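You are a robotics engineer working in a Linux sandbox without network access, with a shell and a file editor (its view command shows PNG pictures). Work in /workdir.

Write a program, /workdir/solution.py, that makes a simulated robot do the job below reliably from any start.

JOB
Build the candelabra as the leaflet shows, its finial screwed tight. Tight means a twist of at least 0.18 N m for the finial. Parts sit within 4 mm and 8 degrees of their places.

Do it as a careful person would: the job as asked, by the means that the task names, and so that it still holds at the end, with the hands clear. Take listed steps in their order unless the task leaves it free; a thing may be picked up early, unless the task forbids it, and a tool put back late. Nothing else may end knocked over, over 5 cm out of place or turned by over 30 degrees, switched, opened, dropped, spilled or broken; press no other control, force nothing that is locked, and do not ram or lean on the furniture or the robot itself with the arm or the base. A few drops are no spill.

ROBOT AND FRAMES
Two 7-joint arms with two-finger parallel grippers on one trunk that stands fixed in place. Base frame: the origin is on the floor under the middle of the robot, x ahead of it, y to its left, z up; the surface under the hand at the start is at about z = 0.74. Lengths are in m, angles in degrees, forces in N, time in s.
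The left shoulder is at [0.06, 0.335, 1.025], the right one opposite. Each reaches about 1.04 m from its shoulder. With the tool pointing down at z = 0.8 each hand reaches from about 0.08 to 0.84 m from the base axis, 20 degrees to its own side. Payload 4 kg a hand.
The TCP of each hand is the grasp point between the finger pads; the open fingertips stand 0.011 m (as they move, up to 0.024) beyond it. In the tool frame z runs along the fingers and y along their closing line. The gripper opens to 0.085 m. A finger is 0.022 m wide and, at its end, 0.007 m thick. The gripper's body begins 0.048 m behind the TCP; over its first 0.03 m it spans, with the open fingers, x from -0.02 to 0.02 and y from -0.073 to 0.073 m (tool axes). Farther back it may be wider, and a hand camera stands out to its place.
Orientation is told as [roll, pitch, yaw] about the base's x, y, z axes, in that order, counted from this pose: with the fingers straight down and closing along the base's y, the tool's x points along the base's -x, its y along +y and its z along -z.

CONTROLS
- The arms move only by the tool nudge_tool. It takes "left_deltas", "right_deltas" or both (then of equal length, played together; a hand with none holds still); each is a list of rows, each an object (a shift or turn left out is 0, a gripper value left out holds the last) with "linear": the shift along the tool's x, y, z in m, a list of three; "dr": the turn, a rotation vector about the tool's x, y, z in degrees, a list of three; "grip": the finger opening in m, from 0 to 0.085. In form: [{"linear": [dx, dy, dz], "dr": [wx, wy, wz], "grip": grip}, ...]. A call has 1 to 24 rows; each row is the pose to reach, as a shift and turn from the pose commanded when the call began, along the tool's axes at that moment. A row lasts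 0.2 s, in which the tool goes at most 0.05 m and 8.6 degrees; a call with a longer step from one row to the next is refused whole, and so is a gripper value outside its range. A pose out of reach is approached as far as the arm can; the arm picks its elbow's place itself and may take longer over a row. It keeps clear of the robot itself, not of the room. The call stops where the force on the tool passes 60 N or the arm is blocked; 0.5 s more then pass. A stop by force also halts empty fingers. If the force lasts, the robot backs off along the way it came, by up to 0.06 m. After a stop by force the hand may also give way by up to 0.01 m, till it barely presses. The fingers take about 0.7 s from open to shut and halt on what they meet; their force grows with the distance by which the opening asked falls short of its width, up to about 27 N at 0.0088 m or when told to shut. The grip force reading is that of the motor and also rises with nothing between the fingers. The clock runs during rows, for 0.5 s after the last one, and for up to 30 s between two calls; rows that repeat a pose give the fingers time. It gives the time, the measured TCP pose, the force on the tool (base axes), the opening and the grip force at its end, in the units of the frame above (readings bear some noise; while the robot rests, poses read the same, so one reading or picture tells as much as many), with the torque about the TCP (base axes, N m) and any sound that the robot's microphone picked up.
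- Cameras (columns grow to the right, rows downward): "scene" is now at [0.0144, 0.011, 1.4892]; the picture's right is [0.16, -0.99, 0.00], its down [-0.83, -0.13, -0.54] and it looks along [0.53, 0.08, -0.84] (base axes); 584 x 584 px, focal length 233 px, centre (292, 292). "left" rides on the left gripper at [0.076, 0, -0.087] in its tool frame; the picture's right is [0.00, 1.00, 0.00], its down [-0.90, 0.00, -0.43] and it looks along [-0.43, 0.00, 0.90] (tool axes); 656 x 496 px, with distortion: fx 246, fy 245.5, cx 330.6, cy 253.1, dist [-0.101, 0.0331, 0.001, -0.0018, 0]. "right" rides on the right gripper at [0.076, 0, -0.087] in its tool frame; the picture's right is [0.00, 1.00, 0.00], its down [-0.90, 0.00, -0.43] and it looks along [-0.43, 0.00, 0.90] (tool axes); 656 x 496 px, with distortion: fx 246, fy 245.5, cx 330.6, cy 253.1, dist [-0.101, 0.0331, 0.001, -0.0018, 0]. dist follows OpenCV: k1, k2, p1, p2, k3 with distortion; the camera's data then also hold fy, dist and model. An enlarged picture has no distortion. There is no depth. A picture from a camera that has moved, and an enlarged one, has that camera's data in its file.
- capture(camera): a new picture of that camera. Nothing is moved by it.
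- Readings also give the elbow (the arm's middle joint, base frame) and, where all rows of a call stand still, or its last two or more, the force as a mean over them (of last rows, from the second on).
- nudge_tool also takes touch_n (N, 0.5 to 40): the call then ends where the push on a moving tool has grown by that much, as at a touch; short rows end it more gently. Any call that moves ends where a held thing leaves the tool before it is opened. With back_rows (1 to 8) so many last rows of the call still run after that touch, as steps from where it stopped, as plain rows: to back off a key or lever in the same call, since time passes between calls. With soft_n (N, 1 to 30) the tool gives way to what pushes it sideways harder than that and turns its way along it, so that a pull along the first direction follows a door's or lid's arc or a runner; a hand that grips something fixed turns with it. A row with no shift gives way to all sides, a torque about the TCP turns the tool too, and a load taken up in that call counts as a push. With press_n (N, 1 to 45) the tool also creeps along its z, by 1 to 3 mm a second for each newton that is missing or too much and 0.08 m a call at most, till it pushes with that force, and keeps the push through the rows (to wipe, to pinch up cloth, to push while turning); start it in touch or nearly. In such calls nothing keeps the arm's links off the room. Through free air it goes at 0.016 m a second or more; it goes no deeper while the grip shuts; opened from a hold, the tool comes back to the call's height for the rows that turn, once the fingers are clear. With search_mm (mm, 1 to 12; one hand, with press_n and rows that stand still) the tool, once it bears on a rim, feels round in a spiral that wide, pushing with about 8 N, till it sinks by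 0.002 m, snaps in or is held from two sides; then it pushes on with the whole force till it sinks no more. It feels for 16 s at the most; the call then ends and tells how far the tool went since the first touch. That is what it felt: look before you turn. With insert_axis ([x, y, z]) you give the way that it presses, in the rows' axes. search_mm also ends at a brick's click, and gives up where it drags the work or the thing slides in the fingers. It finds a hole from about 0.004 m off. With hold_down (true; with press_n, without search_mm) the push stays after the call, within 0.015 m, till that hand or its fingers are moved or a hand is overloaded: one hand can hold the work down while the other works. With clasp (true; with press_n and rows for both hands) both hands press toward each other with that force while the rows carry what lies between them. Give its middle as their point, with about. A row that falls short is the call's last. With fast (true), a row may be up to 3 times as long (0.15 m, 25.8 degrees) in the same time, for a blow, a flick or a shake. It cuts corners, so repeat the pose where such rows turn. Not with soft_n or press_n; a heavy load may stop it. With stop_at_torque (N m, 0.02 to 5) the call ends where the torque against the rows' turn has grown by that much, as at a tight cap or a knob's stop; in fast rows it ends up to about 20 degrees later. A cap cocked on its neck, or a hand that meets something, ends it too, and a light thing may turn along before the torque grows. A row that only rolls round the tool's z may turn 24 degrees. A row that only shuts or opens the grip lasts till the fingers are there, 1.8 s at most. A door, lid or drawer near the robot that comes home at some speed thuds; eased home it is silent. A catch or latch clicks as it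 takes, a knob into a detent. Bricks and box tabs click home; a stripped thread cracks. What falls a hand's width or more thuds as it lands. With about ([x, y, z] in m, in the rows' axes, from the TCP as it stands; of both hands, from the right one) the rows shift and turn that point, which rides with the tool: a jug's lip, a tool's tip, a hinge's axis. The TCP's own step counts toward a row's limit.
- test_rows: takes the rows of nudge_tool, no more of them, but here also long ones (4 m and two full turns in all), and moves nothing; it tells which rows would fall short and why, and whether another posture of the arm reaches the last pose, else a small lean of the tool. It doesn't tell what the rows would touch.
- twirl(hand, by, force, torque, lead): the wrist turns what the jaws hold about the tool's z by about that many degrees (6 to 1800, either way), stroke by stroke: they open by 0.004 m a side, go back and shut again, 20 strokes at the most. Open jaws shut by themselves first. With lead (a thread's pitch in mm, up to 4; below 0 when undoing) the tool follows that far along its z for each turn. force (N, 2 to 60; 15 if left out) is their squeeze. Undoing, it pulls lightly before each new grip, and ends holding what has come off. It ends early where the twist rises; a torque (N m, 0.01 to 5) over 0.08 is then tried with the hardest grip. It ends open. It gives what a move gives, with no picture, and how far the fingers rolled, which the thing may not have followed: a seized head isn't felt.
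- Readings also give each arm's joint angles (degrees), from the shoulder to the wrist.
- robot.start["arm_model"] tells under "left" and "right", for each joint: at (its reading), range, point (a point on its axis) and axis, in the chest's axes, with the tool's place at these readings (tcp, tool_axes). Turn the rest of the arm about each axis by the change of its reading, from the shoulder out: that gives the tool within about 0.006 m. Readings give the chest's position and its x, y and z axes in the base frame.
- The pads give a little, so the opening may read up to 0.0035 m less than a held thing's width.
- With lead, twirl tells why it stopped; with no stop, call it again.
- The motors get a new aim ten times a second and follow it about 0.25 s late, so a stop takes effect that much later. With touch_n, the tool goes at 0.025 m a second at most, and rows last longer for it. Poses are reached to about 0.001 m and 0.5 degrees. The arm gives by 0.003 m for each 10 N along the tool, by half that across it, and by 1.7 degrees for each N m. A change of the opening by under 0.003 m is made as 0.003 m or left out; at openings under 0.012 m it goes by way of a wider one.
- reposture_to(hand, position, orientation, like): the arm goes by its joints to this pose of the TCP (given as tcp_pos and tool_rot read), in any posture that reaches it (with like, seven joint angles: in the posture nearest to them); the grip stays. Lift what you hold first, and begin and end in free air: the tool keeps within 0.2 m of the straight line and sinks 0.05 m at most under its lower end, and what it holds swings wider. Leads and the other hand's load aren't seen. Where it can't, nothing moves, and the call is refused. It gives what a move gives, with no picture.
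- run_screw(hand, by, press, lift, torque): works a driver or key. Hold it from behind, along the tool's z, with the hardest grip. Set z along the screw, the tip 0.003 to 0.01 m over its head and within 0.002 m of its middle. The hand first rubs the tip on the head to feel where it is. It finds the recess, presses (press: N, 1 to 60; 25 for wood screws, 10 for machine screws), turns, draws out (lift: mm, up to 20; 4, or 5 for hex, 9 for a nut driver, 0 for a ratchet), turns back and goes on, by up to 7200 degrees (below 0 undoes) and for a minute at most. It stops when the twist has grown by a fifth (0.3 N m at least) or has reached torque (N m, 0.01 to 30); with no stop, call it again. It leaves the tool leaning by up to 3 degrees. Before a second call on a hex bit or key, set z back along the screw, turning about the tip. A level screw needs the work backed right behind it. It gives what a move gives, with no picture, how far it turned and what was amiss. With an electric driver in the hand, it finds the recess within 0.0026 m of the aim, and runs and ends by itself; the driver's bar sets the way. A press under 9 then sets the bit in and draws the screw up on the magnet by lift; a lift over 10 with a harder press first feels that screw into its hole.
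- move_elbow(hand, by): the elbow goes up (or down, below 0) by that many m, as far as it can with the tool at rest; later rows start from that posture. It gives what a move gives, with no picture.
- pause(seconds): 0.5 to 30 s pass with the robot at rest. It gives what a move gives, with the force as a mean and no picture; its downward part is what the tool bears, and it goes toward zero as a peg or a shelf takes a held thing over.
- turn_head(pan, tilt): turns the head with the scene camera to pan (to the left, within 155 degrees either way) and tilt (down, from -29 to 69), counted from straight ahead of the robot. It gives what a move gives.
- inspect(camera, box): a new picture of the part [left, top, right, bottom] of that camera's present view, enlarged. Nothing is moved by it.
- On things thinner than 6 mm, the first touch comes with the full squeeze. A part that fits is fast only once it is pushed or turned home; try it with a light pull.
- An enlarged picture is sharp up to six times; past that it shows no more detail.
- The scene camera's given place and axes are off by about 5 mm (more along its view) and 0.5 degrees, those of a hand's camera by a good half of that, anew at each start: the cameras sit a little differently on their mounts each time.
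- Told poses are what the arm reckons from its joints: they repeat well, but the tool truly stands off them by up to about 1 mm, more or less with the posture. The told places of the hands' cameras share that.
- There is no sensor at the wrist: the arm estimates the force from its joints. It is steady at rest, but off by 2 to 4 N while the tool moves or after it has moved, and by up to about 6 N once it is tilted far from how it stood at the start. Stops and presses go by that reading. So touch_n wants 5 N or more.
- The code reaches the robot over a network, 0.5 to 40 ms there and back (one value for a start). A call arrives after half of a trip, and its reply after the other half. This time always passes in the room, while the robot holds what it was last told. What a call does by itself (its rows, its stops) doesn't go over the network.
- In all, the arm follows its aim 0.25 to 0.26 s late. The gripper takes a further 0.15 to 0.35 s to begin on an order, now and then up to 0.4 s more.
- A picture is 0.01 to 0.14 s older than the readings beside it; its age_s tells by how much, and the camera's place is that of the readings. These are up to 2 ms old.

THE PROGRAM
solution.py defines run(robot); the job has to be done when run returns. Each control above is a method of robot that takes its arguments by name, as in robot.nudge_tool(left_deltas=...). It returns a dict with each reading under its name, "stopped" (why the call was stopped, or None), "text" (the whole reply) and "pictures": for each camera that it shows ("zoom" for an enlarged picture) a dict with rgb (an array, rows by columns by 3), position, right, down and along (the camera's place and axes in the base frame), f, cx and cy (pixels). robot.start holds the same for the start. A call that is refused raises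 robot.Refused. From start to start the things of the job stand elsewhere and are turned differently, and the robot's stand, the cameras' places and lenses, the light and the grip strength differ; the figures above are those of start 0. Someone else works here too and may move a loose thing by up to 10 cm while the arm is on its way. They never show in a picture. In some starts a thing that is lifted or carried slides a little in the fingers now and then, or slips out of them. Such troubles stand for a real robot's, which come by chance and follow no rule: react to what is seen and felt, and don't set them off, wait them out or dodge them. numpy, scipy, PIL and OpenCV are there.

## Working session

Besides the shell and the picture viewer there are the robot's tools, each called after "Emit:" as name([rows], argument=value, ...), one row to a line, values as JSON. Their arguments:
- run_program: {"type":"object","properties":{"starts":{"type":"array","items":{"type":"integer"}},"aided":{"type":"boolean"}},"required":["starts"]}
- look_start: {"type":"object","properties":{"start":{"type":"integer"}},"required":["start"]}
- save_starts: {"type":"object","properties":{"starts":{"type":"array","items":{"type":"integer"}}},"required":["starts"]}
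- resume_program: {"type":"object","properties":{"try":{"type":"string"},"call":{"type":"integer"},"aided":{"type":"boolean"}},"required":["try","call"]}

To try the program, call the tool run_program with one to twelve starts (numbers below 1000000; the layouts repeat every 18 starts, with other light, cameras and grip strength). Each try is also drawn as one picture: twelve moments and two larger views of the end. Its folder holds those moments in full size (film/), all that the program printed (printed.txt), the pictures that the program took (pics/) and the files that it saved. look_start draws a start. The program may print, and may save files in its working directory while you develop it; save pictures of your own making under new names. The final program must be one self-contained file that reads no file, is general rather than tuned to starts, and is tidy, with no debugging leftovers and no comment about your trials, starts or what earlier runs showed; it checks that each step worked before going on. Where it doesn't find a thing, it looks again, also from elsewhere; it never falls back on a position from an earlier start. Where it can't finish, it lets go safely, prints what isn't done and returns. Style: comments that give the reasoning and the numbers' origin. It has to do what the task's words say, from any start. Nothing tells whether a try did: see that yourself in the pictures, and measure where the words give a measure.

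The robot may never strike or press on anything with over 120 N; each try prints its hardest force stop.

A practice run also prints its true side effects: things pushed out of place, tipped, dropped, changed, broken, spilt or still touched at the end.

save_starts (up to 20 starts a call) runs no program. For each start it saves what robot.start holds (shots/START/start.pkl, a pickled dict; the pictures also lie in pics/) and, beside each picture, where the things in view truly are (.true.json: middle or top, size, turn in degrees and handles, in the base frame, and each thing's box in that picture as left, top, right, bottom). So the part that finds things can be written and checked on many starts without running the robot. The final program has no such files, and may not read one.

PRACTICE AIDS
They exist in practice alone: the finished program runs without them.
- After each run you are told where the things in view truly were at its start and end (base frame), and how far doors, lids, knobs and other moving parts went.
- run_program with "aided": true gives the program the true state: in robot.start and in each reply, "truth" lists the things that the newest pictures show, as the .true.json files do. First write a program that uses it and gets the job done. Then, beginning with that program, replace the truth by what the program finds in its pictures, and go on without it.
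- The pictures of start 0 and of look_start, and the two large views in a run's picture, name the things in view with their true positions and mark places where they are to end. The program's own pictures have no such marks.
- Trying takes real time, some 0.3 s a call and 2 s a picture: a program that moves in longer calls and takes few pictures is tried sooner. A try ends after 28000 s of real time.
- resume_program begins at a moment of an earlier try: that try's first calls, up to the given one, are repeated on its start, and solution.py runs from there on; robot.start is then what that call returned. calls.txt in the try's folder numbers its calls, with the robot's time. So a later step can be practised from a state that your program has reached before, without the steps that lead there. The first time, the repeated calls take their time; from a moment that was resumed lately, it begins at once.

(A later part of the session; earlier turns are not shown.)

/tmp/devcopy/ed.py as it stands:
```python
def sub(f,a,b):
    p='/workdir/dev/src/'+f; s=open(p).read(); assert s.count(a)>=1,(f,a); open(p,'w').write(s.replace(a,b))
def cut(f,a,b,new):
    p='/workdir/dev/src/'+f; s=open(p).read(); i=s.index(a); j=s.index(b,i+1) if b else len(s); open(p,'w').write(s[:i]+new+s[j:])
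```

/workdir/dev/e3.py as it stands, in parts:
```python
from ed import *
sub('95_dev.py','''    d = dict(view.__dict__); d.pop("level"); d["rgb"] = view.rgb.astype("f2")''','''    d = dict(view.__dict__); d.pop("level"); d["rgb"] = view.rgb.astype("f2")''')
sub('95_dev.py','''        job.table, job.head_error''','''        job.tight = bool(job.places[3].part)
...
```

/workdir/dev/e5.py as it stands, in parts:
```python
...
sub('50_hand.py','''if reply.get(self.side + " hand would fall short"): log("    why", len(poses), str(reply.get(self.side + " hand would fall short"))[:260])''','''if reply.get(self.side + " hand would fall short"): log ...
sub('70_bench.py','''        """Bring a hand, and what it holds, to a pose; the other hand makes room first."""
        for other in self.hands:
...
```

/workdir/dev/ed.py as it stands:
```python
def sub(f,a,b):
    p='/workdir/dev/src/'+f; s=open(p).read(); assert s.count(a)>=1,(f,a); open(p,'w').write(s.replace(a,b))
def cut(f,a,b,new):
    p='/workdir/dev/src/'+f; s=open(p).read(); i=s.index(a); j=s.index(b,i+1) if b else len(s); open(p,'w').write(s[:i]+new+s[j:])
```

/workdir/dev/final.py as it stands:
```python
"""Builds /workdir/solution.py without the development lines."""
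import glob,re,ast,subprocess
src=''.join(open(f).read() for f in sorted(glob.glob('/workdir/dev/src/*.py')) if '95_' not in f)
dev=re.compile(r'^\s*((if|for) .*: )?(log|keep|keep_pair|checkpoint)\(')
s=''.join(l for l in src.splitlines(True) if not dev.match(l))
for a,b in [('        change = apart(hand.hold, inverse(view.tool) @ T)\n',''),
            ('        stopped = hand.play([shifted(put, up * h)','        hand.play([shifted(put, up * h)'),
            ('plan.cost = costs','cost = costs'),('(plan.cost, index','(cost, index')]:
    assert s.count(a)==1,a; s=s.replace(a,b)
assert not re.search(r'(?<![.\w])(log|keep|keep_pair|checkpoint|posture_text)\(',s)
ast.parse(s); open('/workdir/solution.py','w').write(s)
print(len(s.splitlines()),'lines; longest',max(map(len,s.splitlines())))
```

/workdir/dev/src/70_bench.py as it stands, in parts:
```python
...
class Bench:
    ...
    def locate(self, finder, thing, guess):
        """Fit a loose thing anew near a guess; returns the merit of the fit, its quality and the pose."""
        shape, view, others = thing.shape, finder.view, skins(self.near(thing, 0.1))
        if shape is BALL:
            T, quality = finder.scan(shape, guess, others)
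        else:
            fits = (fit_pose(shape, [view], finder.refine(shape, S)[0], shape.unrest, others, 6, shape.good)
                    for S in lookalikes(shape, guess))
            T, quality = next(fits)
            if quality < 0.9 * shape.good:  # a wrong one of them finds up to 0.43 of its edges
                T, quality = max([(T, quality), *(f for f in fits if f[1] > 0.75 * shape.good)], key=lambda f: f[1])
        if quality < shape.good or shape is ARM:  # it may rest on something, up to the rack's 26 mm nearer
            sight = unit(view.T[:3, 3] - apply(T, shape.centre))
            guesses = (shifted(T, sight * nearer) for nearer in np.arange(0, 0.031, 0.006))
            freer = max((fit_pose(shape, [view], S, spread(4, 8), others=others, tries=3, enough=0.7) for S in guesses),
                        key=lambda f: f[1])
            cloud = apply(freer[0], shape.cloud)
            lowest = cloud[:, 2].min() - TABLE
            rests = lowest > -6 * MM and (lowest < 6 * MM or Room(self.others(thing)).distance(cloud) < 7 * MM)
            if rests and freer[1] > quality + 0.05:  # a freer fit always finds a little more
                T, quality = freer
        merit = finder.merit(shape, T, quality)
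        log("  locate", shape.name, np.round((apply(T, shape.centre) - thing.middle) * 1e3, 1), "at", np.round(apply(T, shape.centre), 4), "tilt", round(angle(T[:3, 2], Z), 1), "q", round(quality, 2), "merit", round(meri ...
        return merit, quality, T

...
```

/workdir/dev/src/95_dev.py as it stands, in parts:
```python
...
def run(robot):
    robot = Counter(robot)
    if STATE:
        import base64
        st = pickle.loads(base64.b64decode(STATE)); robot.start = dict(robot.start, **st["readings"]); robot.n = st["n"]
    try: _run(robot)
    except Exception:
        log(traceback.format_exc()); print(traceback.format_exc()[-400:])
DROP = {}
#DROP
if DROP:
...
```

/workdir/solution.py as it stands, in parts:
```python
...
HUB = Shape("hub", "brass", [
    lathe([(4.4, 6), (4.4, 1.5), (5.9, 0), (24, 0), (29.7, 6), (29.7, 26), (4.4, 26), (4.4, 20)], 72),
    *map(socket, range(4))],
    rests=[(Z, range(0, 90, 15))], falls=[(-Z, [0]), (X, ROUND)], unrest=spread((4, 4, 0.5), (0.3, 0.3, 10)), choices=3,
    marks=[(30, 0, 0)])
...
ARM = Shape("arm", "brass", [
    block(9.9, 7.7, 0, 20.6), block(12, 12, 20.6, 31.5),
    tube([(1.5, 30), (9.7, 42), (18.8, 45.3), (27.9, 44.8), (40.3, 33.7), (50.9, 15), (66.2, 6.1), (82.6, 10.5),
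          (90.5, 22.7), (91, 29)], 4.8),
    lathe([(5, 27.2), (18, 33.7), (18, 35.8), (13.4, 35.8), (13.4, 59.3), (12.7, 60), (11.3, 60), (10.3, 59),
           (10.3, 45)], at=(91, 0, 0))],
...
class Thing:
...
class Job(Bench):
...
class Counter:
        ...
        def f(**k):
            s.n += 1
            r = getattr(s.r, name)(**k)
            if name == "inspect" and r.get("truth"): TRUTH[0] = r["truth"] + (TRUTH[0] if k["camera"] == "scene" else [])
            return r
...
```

View /tmp/a.png

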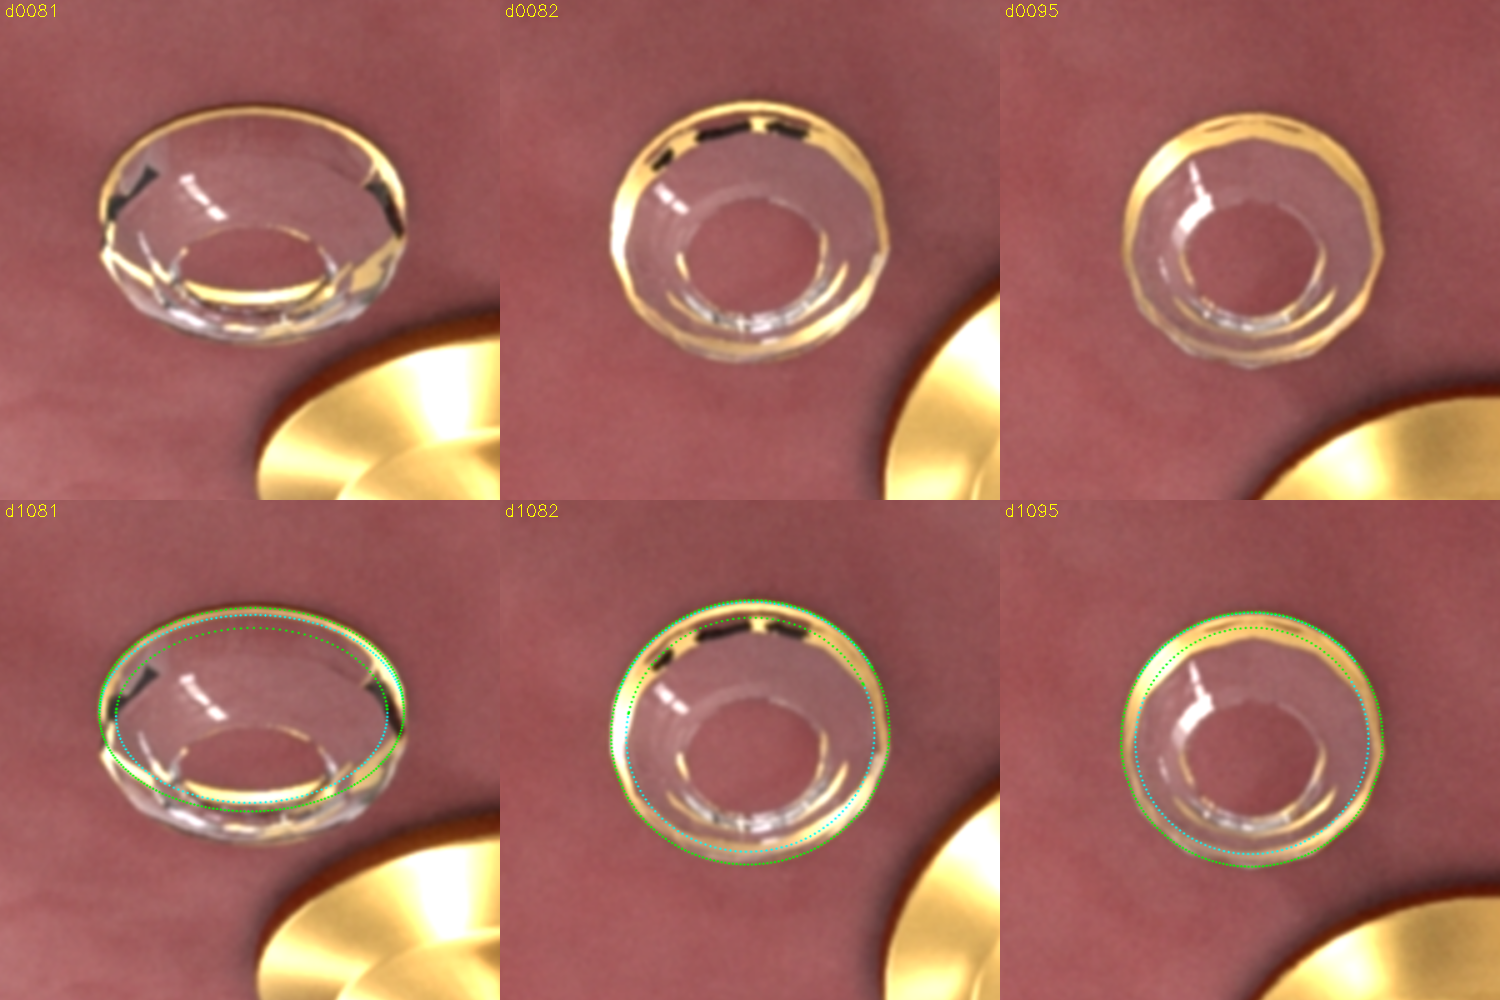

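```bash
cd /workdir/dev; cat > /tmp/e.py <<'E'
from ed import *
sub('70_bench.py','''f[1] > 0.75 * shape.good)], key''','''f[1] > 0.72 * shape.good)], key''')
sub('70_bench.py','''        if quality < shape.good or shape is ARM:  # it may rest on something, up to the rack's 26 mm nearer
''','''        # It may rest on something, up to the rack's 26 mm nearer. Seen through its glass, a dish's ring can't tell that.
        if (quality < shape.good or shape is ARM) and not Thing(shape, T).overturned:
''')
sub('95_dev.py','robot.start = dict(robot.start, **st["readings"])','robot.start = dict(st["readings"], **robot.start)')
sub('95_dev.py','''DROP = {}
''','''STOP = 99
#STOP
_wanted = Job.wanted
Job.wanted = lambda job: _wanted(job) if len(job.built) < STOP else None
DROP = {}
''')
E
PYTHONPATH=.:$PYTHONPATH python3 /tmp/e.py
sed -i 's|^if \[ -n "\$DROP" \].*|&\nif [ -n "$STOP" ]; then sed -i "s/^#STOP/STOP = $STOP/" ../solution.py; fi|' mk.sh; cat mk.sh | head -6; STOP=10 ./mk.sh 036_start11 322; sed -n 340,346p ../runs/036_start11/calls.txt
```

```text
#!/bin/sh
# [DROP='dict(...)'] mk.sh [RUN CALL] : development build, optionally with a saved state
cd /workdir/dev; cat src/*.py > ../solution.py
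if [ -n "$DROP" ]; then sed -i "s/^#DROP/DROP = $DROP/" ../solution.py; fi
if [ -n "$STOP" ]; then sed -i "s/^#STOP/STOP = $STOP/" ../solution.py; fi
if [ -n "$1" ]; then python3 -c "
2338 ../solution.py
340 733.3 s pause
341 735.0 s nudge_tool
342 735.7 s nudge_tool
343 737.2 s nudge_tool
344 737.3 s test_rows
345 741.1 s nudge_tool
346 742.1 s turn_head
```

Emit:
resume_program(try="036_start11", call=345)

```text
start 11: the program ran to its end; ended at 907 s after 100 calls; force stops 0; side effects: none; picture: runs/042_start11/film.png
truly, at the start (base frame, m): candelabra foot middle [0.579, 0.073, 0.814], turned 126.0 degrees; crystal ball middle [0.432, 0.173, 0.765], turned -169.0 degrees; arm hub middle [0.504, 0.31, 0.753], turned 102.0 degrees; candle arm middle [0.352, -0.156, 0.768], turned -107.0 degrees; drip dish middle [0.409, 0.368, 0.749], turned 71.0 degrees; taper candle middle [0.425, 0.46, 0.81], turned -90.0 degrees; candle arm middle [0.389, 0.06, 0.768], turned 132.0 degrees; drip dish middle [0.423, 0.554, 0.749], turned 115.0 degrees; taper candle middle [0.483, 0.46, 0.81], turned -90.0 degrees; candle arm middle [0.468, -0.181, 0.777], turned 155.0 degrees; drip dish middle [0.682, 0.337, 0.749], turned -30.0 degrees; taper candle middle [0.541, 0.46, 0.81], turned -90.0 degrees; candle arm middle [0.655, -0.15, 0.769], turned -1.0 degrees; drip dish middle [0.573, 0.578, 0.749], turned -49.0 degrees; taper candle middle [0.599, 0.46, 0.81], turned -90.0 degrees; finial middle [0.635, 0.225, 0.753], turned 124.0 degrees
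truly, at the end (base frame, m): candelabra foot middle [0.579, 0.073, 0.814], turned 126.0 degrees; crystal ball middle [0.579, 0.073, 0.825], turned 165.0 degrees; arm hub middle [0.579, 0.073, 0.863], turned 30.0 degrees; candle arm middle [0.544, 0.135, 0.885], turned 120.0 degrees; drip dish middle [0.524, 0.169, 0.899], turned 55.0 degrees; taper candle middle [0.425, 0.46, 0.81], turned -90.0 degrees; candle arm middle [0.615, 0.011, 0.885], turned -60.0 degrees; drip dish middle [0.423, 0.554, 0.749], turned 115.0 degrees; taper candle middle [0.483, 0.46, 0.81], turned -90.0 degrees; candle arm middle [0.518, 0.037, 0.885], turned -150.0 degrees; drip dish middle [0.483, 0.017, 0.899], turned 140.0 degrees; taper candle middle [0.541, 0.46, 0.81], turned -90.0 degrees; candle arm middle [0.641, 0.108, 0.885], turned 30.0 degrees; drip dish middle [0.573, 0.578, 0.749], turned -49.0 degrees; taper candle middle [0.599, 0.46, 0.81], turned -90.0 degrees; finial middle [0.579, 0.073, 0.906], turned 21.0 degrees
Looking again: the dish isn't where it was
The candelabra is built.
```

```bash
cd /workdir; grep -v "kept\|found\|base \|seated [a-c]" runs/042_start11/log.txt | cut -c1-170 | head -50
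```

```text
[741 4] plan dish left tilt 0 1 roll -4 -9 open 0.077 0.077 cost 0.55 to [0.526 0.169 0.889] True rise 0.008
[749 6]   locate dish [17.8 11.3  0.3] at [0.7003 0.3473 0.7486] tilt 0.3 q 0.01 merit 0.0
[749 6] TROUBLE the dish isn't where it was
[756 11]   foot still? [ 0.6 -0.8 -0.4] 0.58
[766 11]   correcting [3.  1.3 1.3] 0.5
[772 12]   turn 0.53 0.1
[772 14]   seated finial [ 0.7 -0.  -0.8] 1.2 q 0.57 
[772 18]   seated dish [ 4.6 -4.2  0.1] 0.4 q 0.1 (empty)
[772 21]   seated dish [-0.4  6.5  0. ] 0.3 q 0.09 (empty)
[772 25]   seated dish [-6.4 -0.7  0.4] 1.0 q 0.1 (empty)
[772 29]   seated dish [-4.1  6.9  0.3] 0.5 q 0.12 (empty)
[772 33] plan dish left tilt 30 30 roll 47 49 open 0.077 0.077 cost 1.14 to [0.484 0.017 0.892] True rise 0.008
[797 34]   locate dish [ -5.8 -28.    4.7] at [0.571  0.1615 0.7534] tilt 8.5 q 0.23 merit 0.06
[797 35]   locate dish [ 6.9  4.1 -0.3] at [0.5837 0.1936 0.7484] tilt 179.6 q 0.42 merit 0.21
[797 45] plan dish left tilt 45 53 roll 44 -130 open 0.077 0.077 cost 3.19 to [0.67  0.248 0.768] False rise 0.008
[815 45]   gripped 0.0572 q [-9.1, 63.3, -1.7, 73.5, -41.5, 70.6, -42.6] roll 44 elbow off [-0. -0. -0.]
[824 46]   in hand dish [ 0.1 -0.6  2.9] 1.5 q 0.43 [0. 0. 0.]
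[827 46]   above [0.6 0.2 3.8]
[828 46]   lowered [ 0.4  0.2 -1.6] None [2.6, -1.3, -0.6] q [-32.0, 76.3, -40.6, 60.0, -11.3, 64.3, 111.0] roll -130 elbow off [-0.04  0.1  -0.04]
[831 46] CHECKPOINT 368
[831 46]   ELBOW q [-36.2, 73.1, -40.6, 53.6, -10.7, 75.9, 110.2] roll -127 elbow off [-0.04  0.09 -0.04]
[833 46]      to q [-24.2, 67.2, -5.8, 54.5, -42.1, 83.6, 125.6] roll -127 elbow off [-0.01  0.01 -0.  ]
[833 51] plan dish left tilt 8 8 roll -88 -98 open 0.077 0.077 cost 1.27 to [0.61  0.338 0.768] False rise 0.008
[841 52]   locate dish [-0.9  1.2  1.5] at [0.6694 0.2413 0.7692] tilt 82.0 q 0.06 merit 0.01
[841 52]   locate dish [ -1.7  36.2 -18.9] at [0.6687 0.2763 0.7488] tilt 0.3 q 0.83 merit 0.78
[841 53] plan dish left tilt 0 0 roll -82 -81 open 0.077 0.077 cost 0.16 to [0.484 0.017 0.892] True rise 0.008
[849 53]   gripped 0.058 q [13.2, 57.7, 16.9, 68.1, -16.5, 56.5, 95.6] roll -82 elbow off [-0.   -0.06 -0.  ]
[855 53]   in hand dish [-1.  -0.8  0.4] 0.8 q 0.76 [0. 0. 0.]
[858 53]   above [ 0.1  0.6 27.4]
[861 53]   lowered [-0.2 -0.  -1.5] None [2.4, -0.4, 0.6] q [44.8, 36.4, 12.1, 80.8, -5.7, 64.1, 88.1] roll -79 elbow off [-0.02 -0.03  0.  ]
[865 54]   seated dish [ 0.  -0.3 -1.8] 0.3 q 0.84 
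[865 54] CHECKPOINT 390
[865 55] plan dish left tilt 0 1 roll -81 -84 open 0.077 0.077 cost 1.1 to [0.525 0.168 0.892] True rise 0.008
[870 56]   locate dish [-4.9  1.7  0.4] at [0.4098 0.3674 0.7489] tilt 0.2 q 0.79 merit 0.72
[870 57] plan dish left tilt 0 1 roll -87 -84 open 0.077 0.077 cost 0.92 to [0.525 0.168 0.892] True rise 0.008
[877 57]   gripped 0.058 q [3.7, 35.6, 13.3, 124.8, -20.7, 21.7, 116.4] roll -86 elbow off [ 0.   -0.05 -0.  ]
[882 57]   in hand dish [-0.4 -0.6  0.4] 0.5 q 0.66 [0. 0. 0.]
[885 57]   above [-0.3  0.1 28.5]
[888 57]   lowered [ 0.3  0.  -1.2] None [1.5, 0.4, 0.8] q [29.3, 32.1, 16.3, 89.2, -10.1, 60.3, 94.9] roll -83 elbow off [-0.02 -0.05 -0.  ]
[892 57]   seated dish [ 0.3 -0.1 -1.8] 0.4 q 0.86 
[892 57] CHECKPOINT 411
[898 58]   turn 0.52 0.0
[898 58]   seated dish [ 0.1 -0.4 -0.4] 0.1 q 0.77 
[898 58]   seated dish [ 0.9 -0.1 -1. ] 0.2 q 0.81 
[898 59]   seated finial [ 0.7  0.3 -2.2] 1.8 q 0.62 
[906 59]   correcting [ 1.2 -0.2  2.9] 0.4
```

```bash
cd /workdir/dev; cat > /tmp/e.py <<'E'
from ed import *
cut('70_bench.py','            if quality < 0.9 * shape.good:  # a wrong one','        # It may rest on something','''            if quality < 0.9 * shape.good:
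                # The hub the wrong way up still finds 0.43 of its edges; a dish's ring, through the glass, hardly more.
                least = 0.47 if shape is HUB else 0.35
                T, quality = max([(T, quality), *(f for f in fits if f[1] > least)], key=lambda f: f[1])
''')
E
PYTHONPATH=.:$PYTHONPATH python3 /tmp/e.py; cd ..; python3 dev/final.py; cp solution.py dev/final_v2.py; diff dev/final_v1.py solution.py; awk 'length>125' solution.py; python3 -m pyflakes solution.py 2>&1 | head
```

```text
2194 lines; longest 125
204,205c204,207
<     lathe([(0, 0), (23, 0), (29.7, 6), (29.7, 26), (4.4, 26), (4.4, 20)], 72), *map(socket, range(4))],
<     rests=[(Z, range(0, 90, 15))], unrest=spread((4, 4, 0.5), (0.3, 0.3, 10)), choices=3, marks=[(30, 0, 0)])
---
>     lathe([(4.4, 6), (4.4, 1.5), (5.9, 0), (24, 0), (29.7, 6), (29.7, 26), (4.4, 26), (4.4, 20)], 72),
>     *map(socket, range(4))],
>     rests=[(Z, range(0, 90, 15))], falls=[(-Z, [0]), (X, ROUND)], unrest=spread((4, 4, 0.5), (0.3, 0.3, 10)), choices=3,
>     marks=[(30, 0, 0)])
223c225
<     rests=[(Z, [0])], unrest=spread((4, 4, 0.5), 0.3), choices=2)
---
>     rests=[(Z, [0])], falls=[(-Z, [0])], unrest=spread((4, 4, 0.5), 0.3), choices=2)
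981a984
>         self.awkward = False   # whether none of the usual grips gets at it
998a1002,1005
>     @property
>     def overturned(self):
>         return self.shape in (HUB, DISH) and self.tilt > 145
> 
1007a1015
>         self.lasting = False     # whether its part has been seen seated, too far down the rod to come off
1060,1061c1068,1074
<     around = np.arange(15, 375, 30 if shape is BALL else 15) if standing else (level, level + 180)
<     pitches = (0, 30, 45, -30) if standing else (45, -45, 33, -33, 57, -57, 90, -90, 120, -120)
---
>     around, pitches = (level, level + 180), (45, -45, 33, -33, 57, -57, 90, -90, 120, -120)
>     if standing:
>         around, pitches = np.arange(15, 375, 30 if shape is BALL else 7.5 if thing.awkward else 15), (0, 30, 45, -30)
>     if thing.overturned:
>         around, pitches = range(0, 360, 45), (135, -135, 125, -125, 145, -145)
>     if thing.awkward:
>         pitches = np.arange(-180, 180, 7.5)
1066a1080,1085
>     def end_to_end(length):
>         """Held like this, a lying part can only be laid down elsewhere."""
>         leans = np.arange(-60, 61, 10) if thing.awkward else (0, 20, -20, 35, -35)
>         return [Grip((0, 0, length / 2), y, lean, depth, length, 2, False, along(level - 90)) for y in (Z, -Z)
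>                 for lean in leans for depth in (8, 13, 18) if not standing and not thing.overturned]
> 
1072c1091
<         return round_grips((0, 0, 15), 60, (7, 13, 18))
---
>         return round_grips((0, 0, 11 if thing.overturned else 15), 60, (7, 13, 18)) + end_to_end(26)
1074c1093
<         return round_grips((0, 0, 14), 59, (9, 14, 18))
---
>         return round_grips((0, 0, 1 if thing.overturned else 14), 59, (9, 14, 18))
1083,1085c1102
<         # Held from end to end, it can only be laid down elsewhere.
<         return grips + [Grip((0, 0, 30), y, lean, depth, 60, 2, False, along(level - 90)) for y in (Z, -Z)
<                         for lean in (0, 20, -20, 35, -35) for depth in (8, 13) if not standing]
---
>         return grips + end_to_end(60)
1206a1224,1228
>     if thing.awkward and not holders:  # most of its many grips fail at once; 200 of the rest are enough to try
>         grips = [g for g in grips if -g.tool[:3, 2] @ thing.T[2, :3] > 0.45 and any(
>             np.isfinite(hand.strain(T := thing.T @ g.tool)) and room.clearance(hand, T, g.width + 0.009) > 2.5 * MM
>             for hand in hands)]
>         grips = grips[::1 + len(grips) // 200]
1277a1300,1305
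> def lookalikes(shape, T):
>     """A pose, and those that look the same from afar: a hub or dish the other way up, the hub at another turn."""
>     ways = [T, T @ turn(X, 180, shape.centre)] if shape in (HUB, DISH) else [T]
>     return [S @ turn(Z, degrees) for S in ways for degrees in ((0, 22, 45, 68) if shape is HUB else (0,))]
> 
> 
1475,1477c1503,1511
<             T = finder.refine(shape, guess)[0]
<             T, quality = fit_pose(shape, [view], T, shape.unrest, others=others, tries=6, enough=shape.good)
<         if quality < shape.good or shape is ARM:  # it may rest on something, up to the rack's 26 mm nearer
---
>             fits = (fit_pose(shape, [view], finder.refine(shape, S)[0], shape.unrest, others, 6, shape.good)
>                     for S in lookalikes(shape, guess))
>             T, quality = next(fits)
>             if quality < 0.9 * shape.good:
>                 # The hub the wrong way up still finds 0.43 of its edges; a dish's ring, through the glass, hardly more.
>                 least = 0.47 if shape is HUB else 0.35
>                 T, quality = max([(T, quality), *(f for f in fits if f[1] > least)], key=lambda f: f[1])
>         # It may rest on something, up to the rack's 26 mm nearer. Seen through its glass, a dish's ring can't tell that.
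>         if (quality < shape.good or shape is ARM) and not Thing(shape, T).overturned:
1594,1595c1628,1629
<     def spots(self, thing, standing):
<         """Goals on free stretches of the table that are in easy reach: upright, or lying as it does now."""
---
>     def spots(self, thing, up=None):
>         """Goals on free stretches of the table that are in easy reach: upright, or with its own direction `up` on top."""
1597c1631
<         size = 0.02 if shape is CANDLE and standing else shape.radius
---
>         size = 0.02 if shape is CANDLE and up is None else shape.radius
1610c1644
<         up, around = shape.upright if standing else thing.T[2, :3], Room(self.others(thing))
---
>         up, around = shape.upright if up is None else up, Room(self.others(thing))
1674c1708
<         return self.first_plan(thing, self.spots(thing, True)) or self.first_plan(thing, self.spots(thing, False))
---
>         return self.first_plan(thing, self.spots(thing)) or self.first_plan(thing, self.spots(thing, thing.T[2, :3]))
1678,1681c1712,1719
<         if plan := self.plan_in(thing):
<             return plan
<         upright = self.spots(thing, True)
<         plan = self.first_plan(thing, self.onward(thing, upright, self.seats(thing)))
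---
>         upright = self.spots(thing)
>         if thing.overturned:
>             # Near the table a hand can turn it by only a quarter. The hub stays on its rim; a dish, set down
>             # 8 degrees past that, tips on to its base.
>             rims = (unit(along(a) + 0.14 * Z * (thing.shape is DISH)) for a in range(0, 360, 45))
>             goals = [goal for up in rims for goal in self.onward(thing, self.spots(thing, up)[:240], upright)]
>             return self.first_plan(thing, goals) or self.plan_aside(thing)
>         plan = self.plan_in(thing) or self.first_plan(thing, self.onward(thing, upright, self.seats(thing)))
1685c1723
<                 or self.first_plan(thing, self.onward(thing, self.spots(thing, False), upright)))
---
>                 or self.first_plan(thing, self.onward(thing, self.spots(thing, thing.T[2, :3]), upright)))
1760c1798
<         hand, plan.thing.setbacks = plan.hand, 0
---
>         hand, plan.thing.setbacks, plan.thing.awkward = plan.hand, 0, False
1778c1816
<     def lower(self, hand, goal, entry):
---
>     def lower(self, hand, goal, entry, up=Z):
1780c1818
<         put, up = goal @ inverse(hand.hold), goal[:3, 2] if entry else Z
---
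>         put = goal @ inverse(hand.hold)
1896c1934
<         self.lower(hand, goal, place.entry)
---
>         self.lower(hand, goal, place.entry, up)
1994c2032
<         place.part.T = T
---
>         place.part.T, place.lasting = T, place.shape is BALL
2026c2064,2065
<             if place.part and not any(p.part for p in self.places if p.base is place or p is place.cover):
---
>             bearing = any(p.part for p in self.places if p.base is place or p is place.cover)
>             if place.part and not bearing and not place.lasting:
2077,2078c2116
<         doubtful = [thing for thing in self.loose(shape) if not thing.examined]
<         if not doubtful:
---
>         if all(thing.awkward for thing in self.loose(shape)):
2080,2083c2118,2123
<         for thing in doubtful:  # from afar it may only have seemed hemmed in
<             hand = self.nearer_hand(thing.middle)
<             self.travel(hand, self.viewpoint(hand, thing.middle, 0.22, slant=(0.4, 0)), FULL)
<             self.close_look(hand, thing)
---
>         for thing in self.loose(shape):
>             thing.awkward = True
>             if not thing.examined:  # from afar it may only have seemed hemmed in
>                 hand = self.nearer_hand(thing.middle)
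>                 self.travel(hand, self.viewpoint(hand, thing.middle, 0.22, slant=(0.4, 0)), FULL)
>                 self.close_look(hand, thing)
python3.13: No module named pyflakes
```

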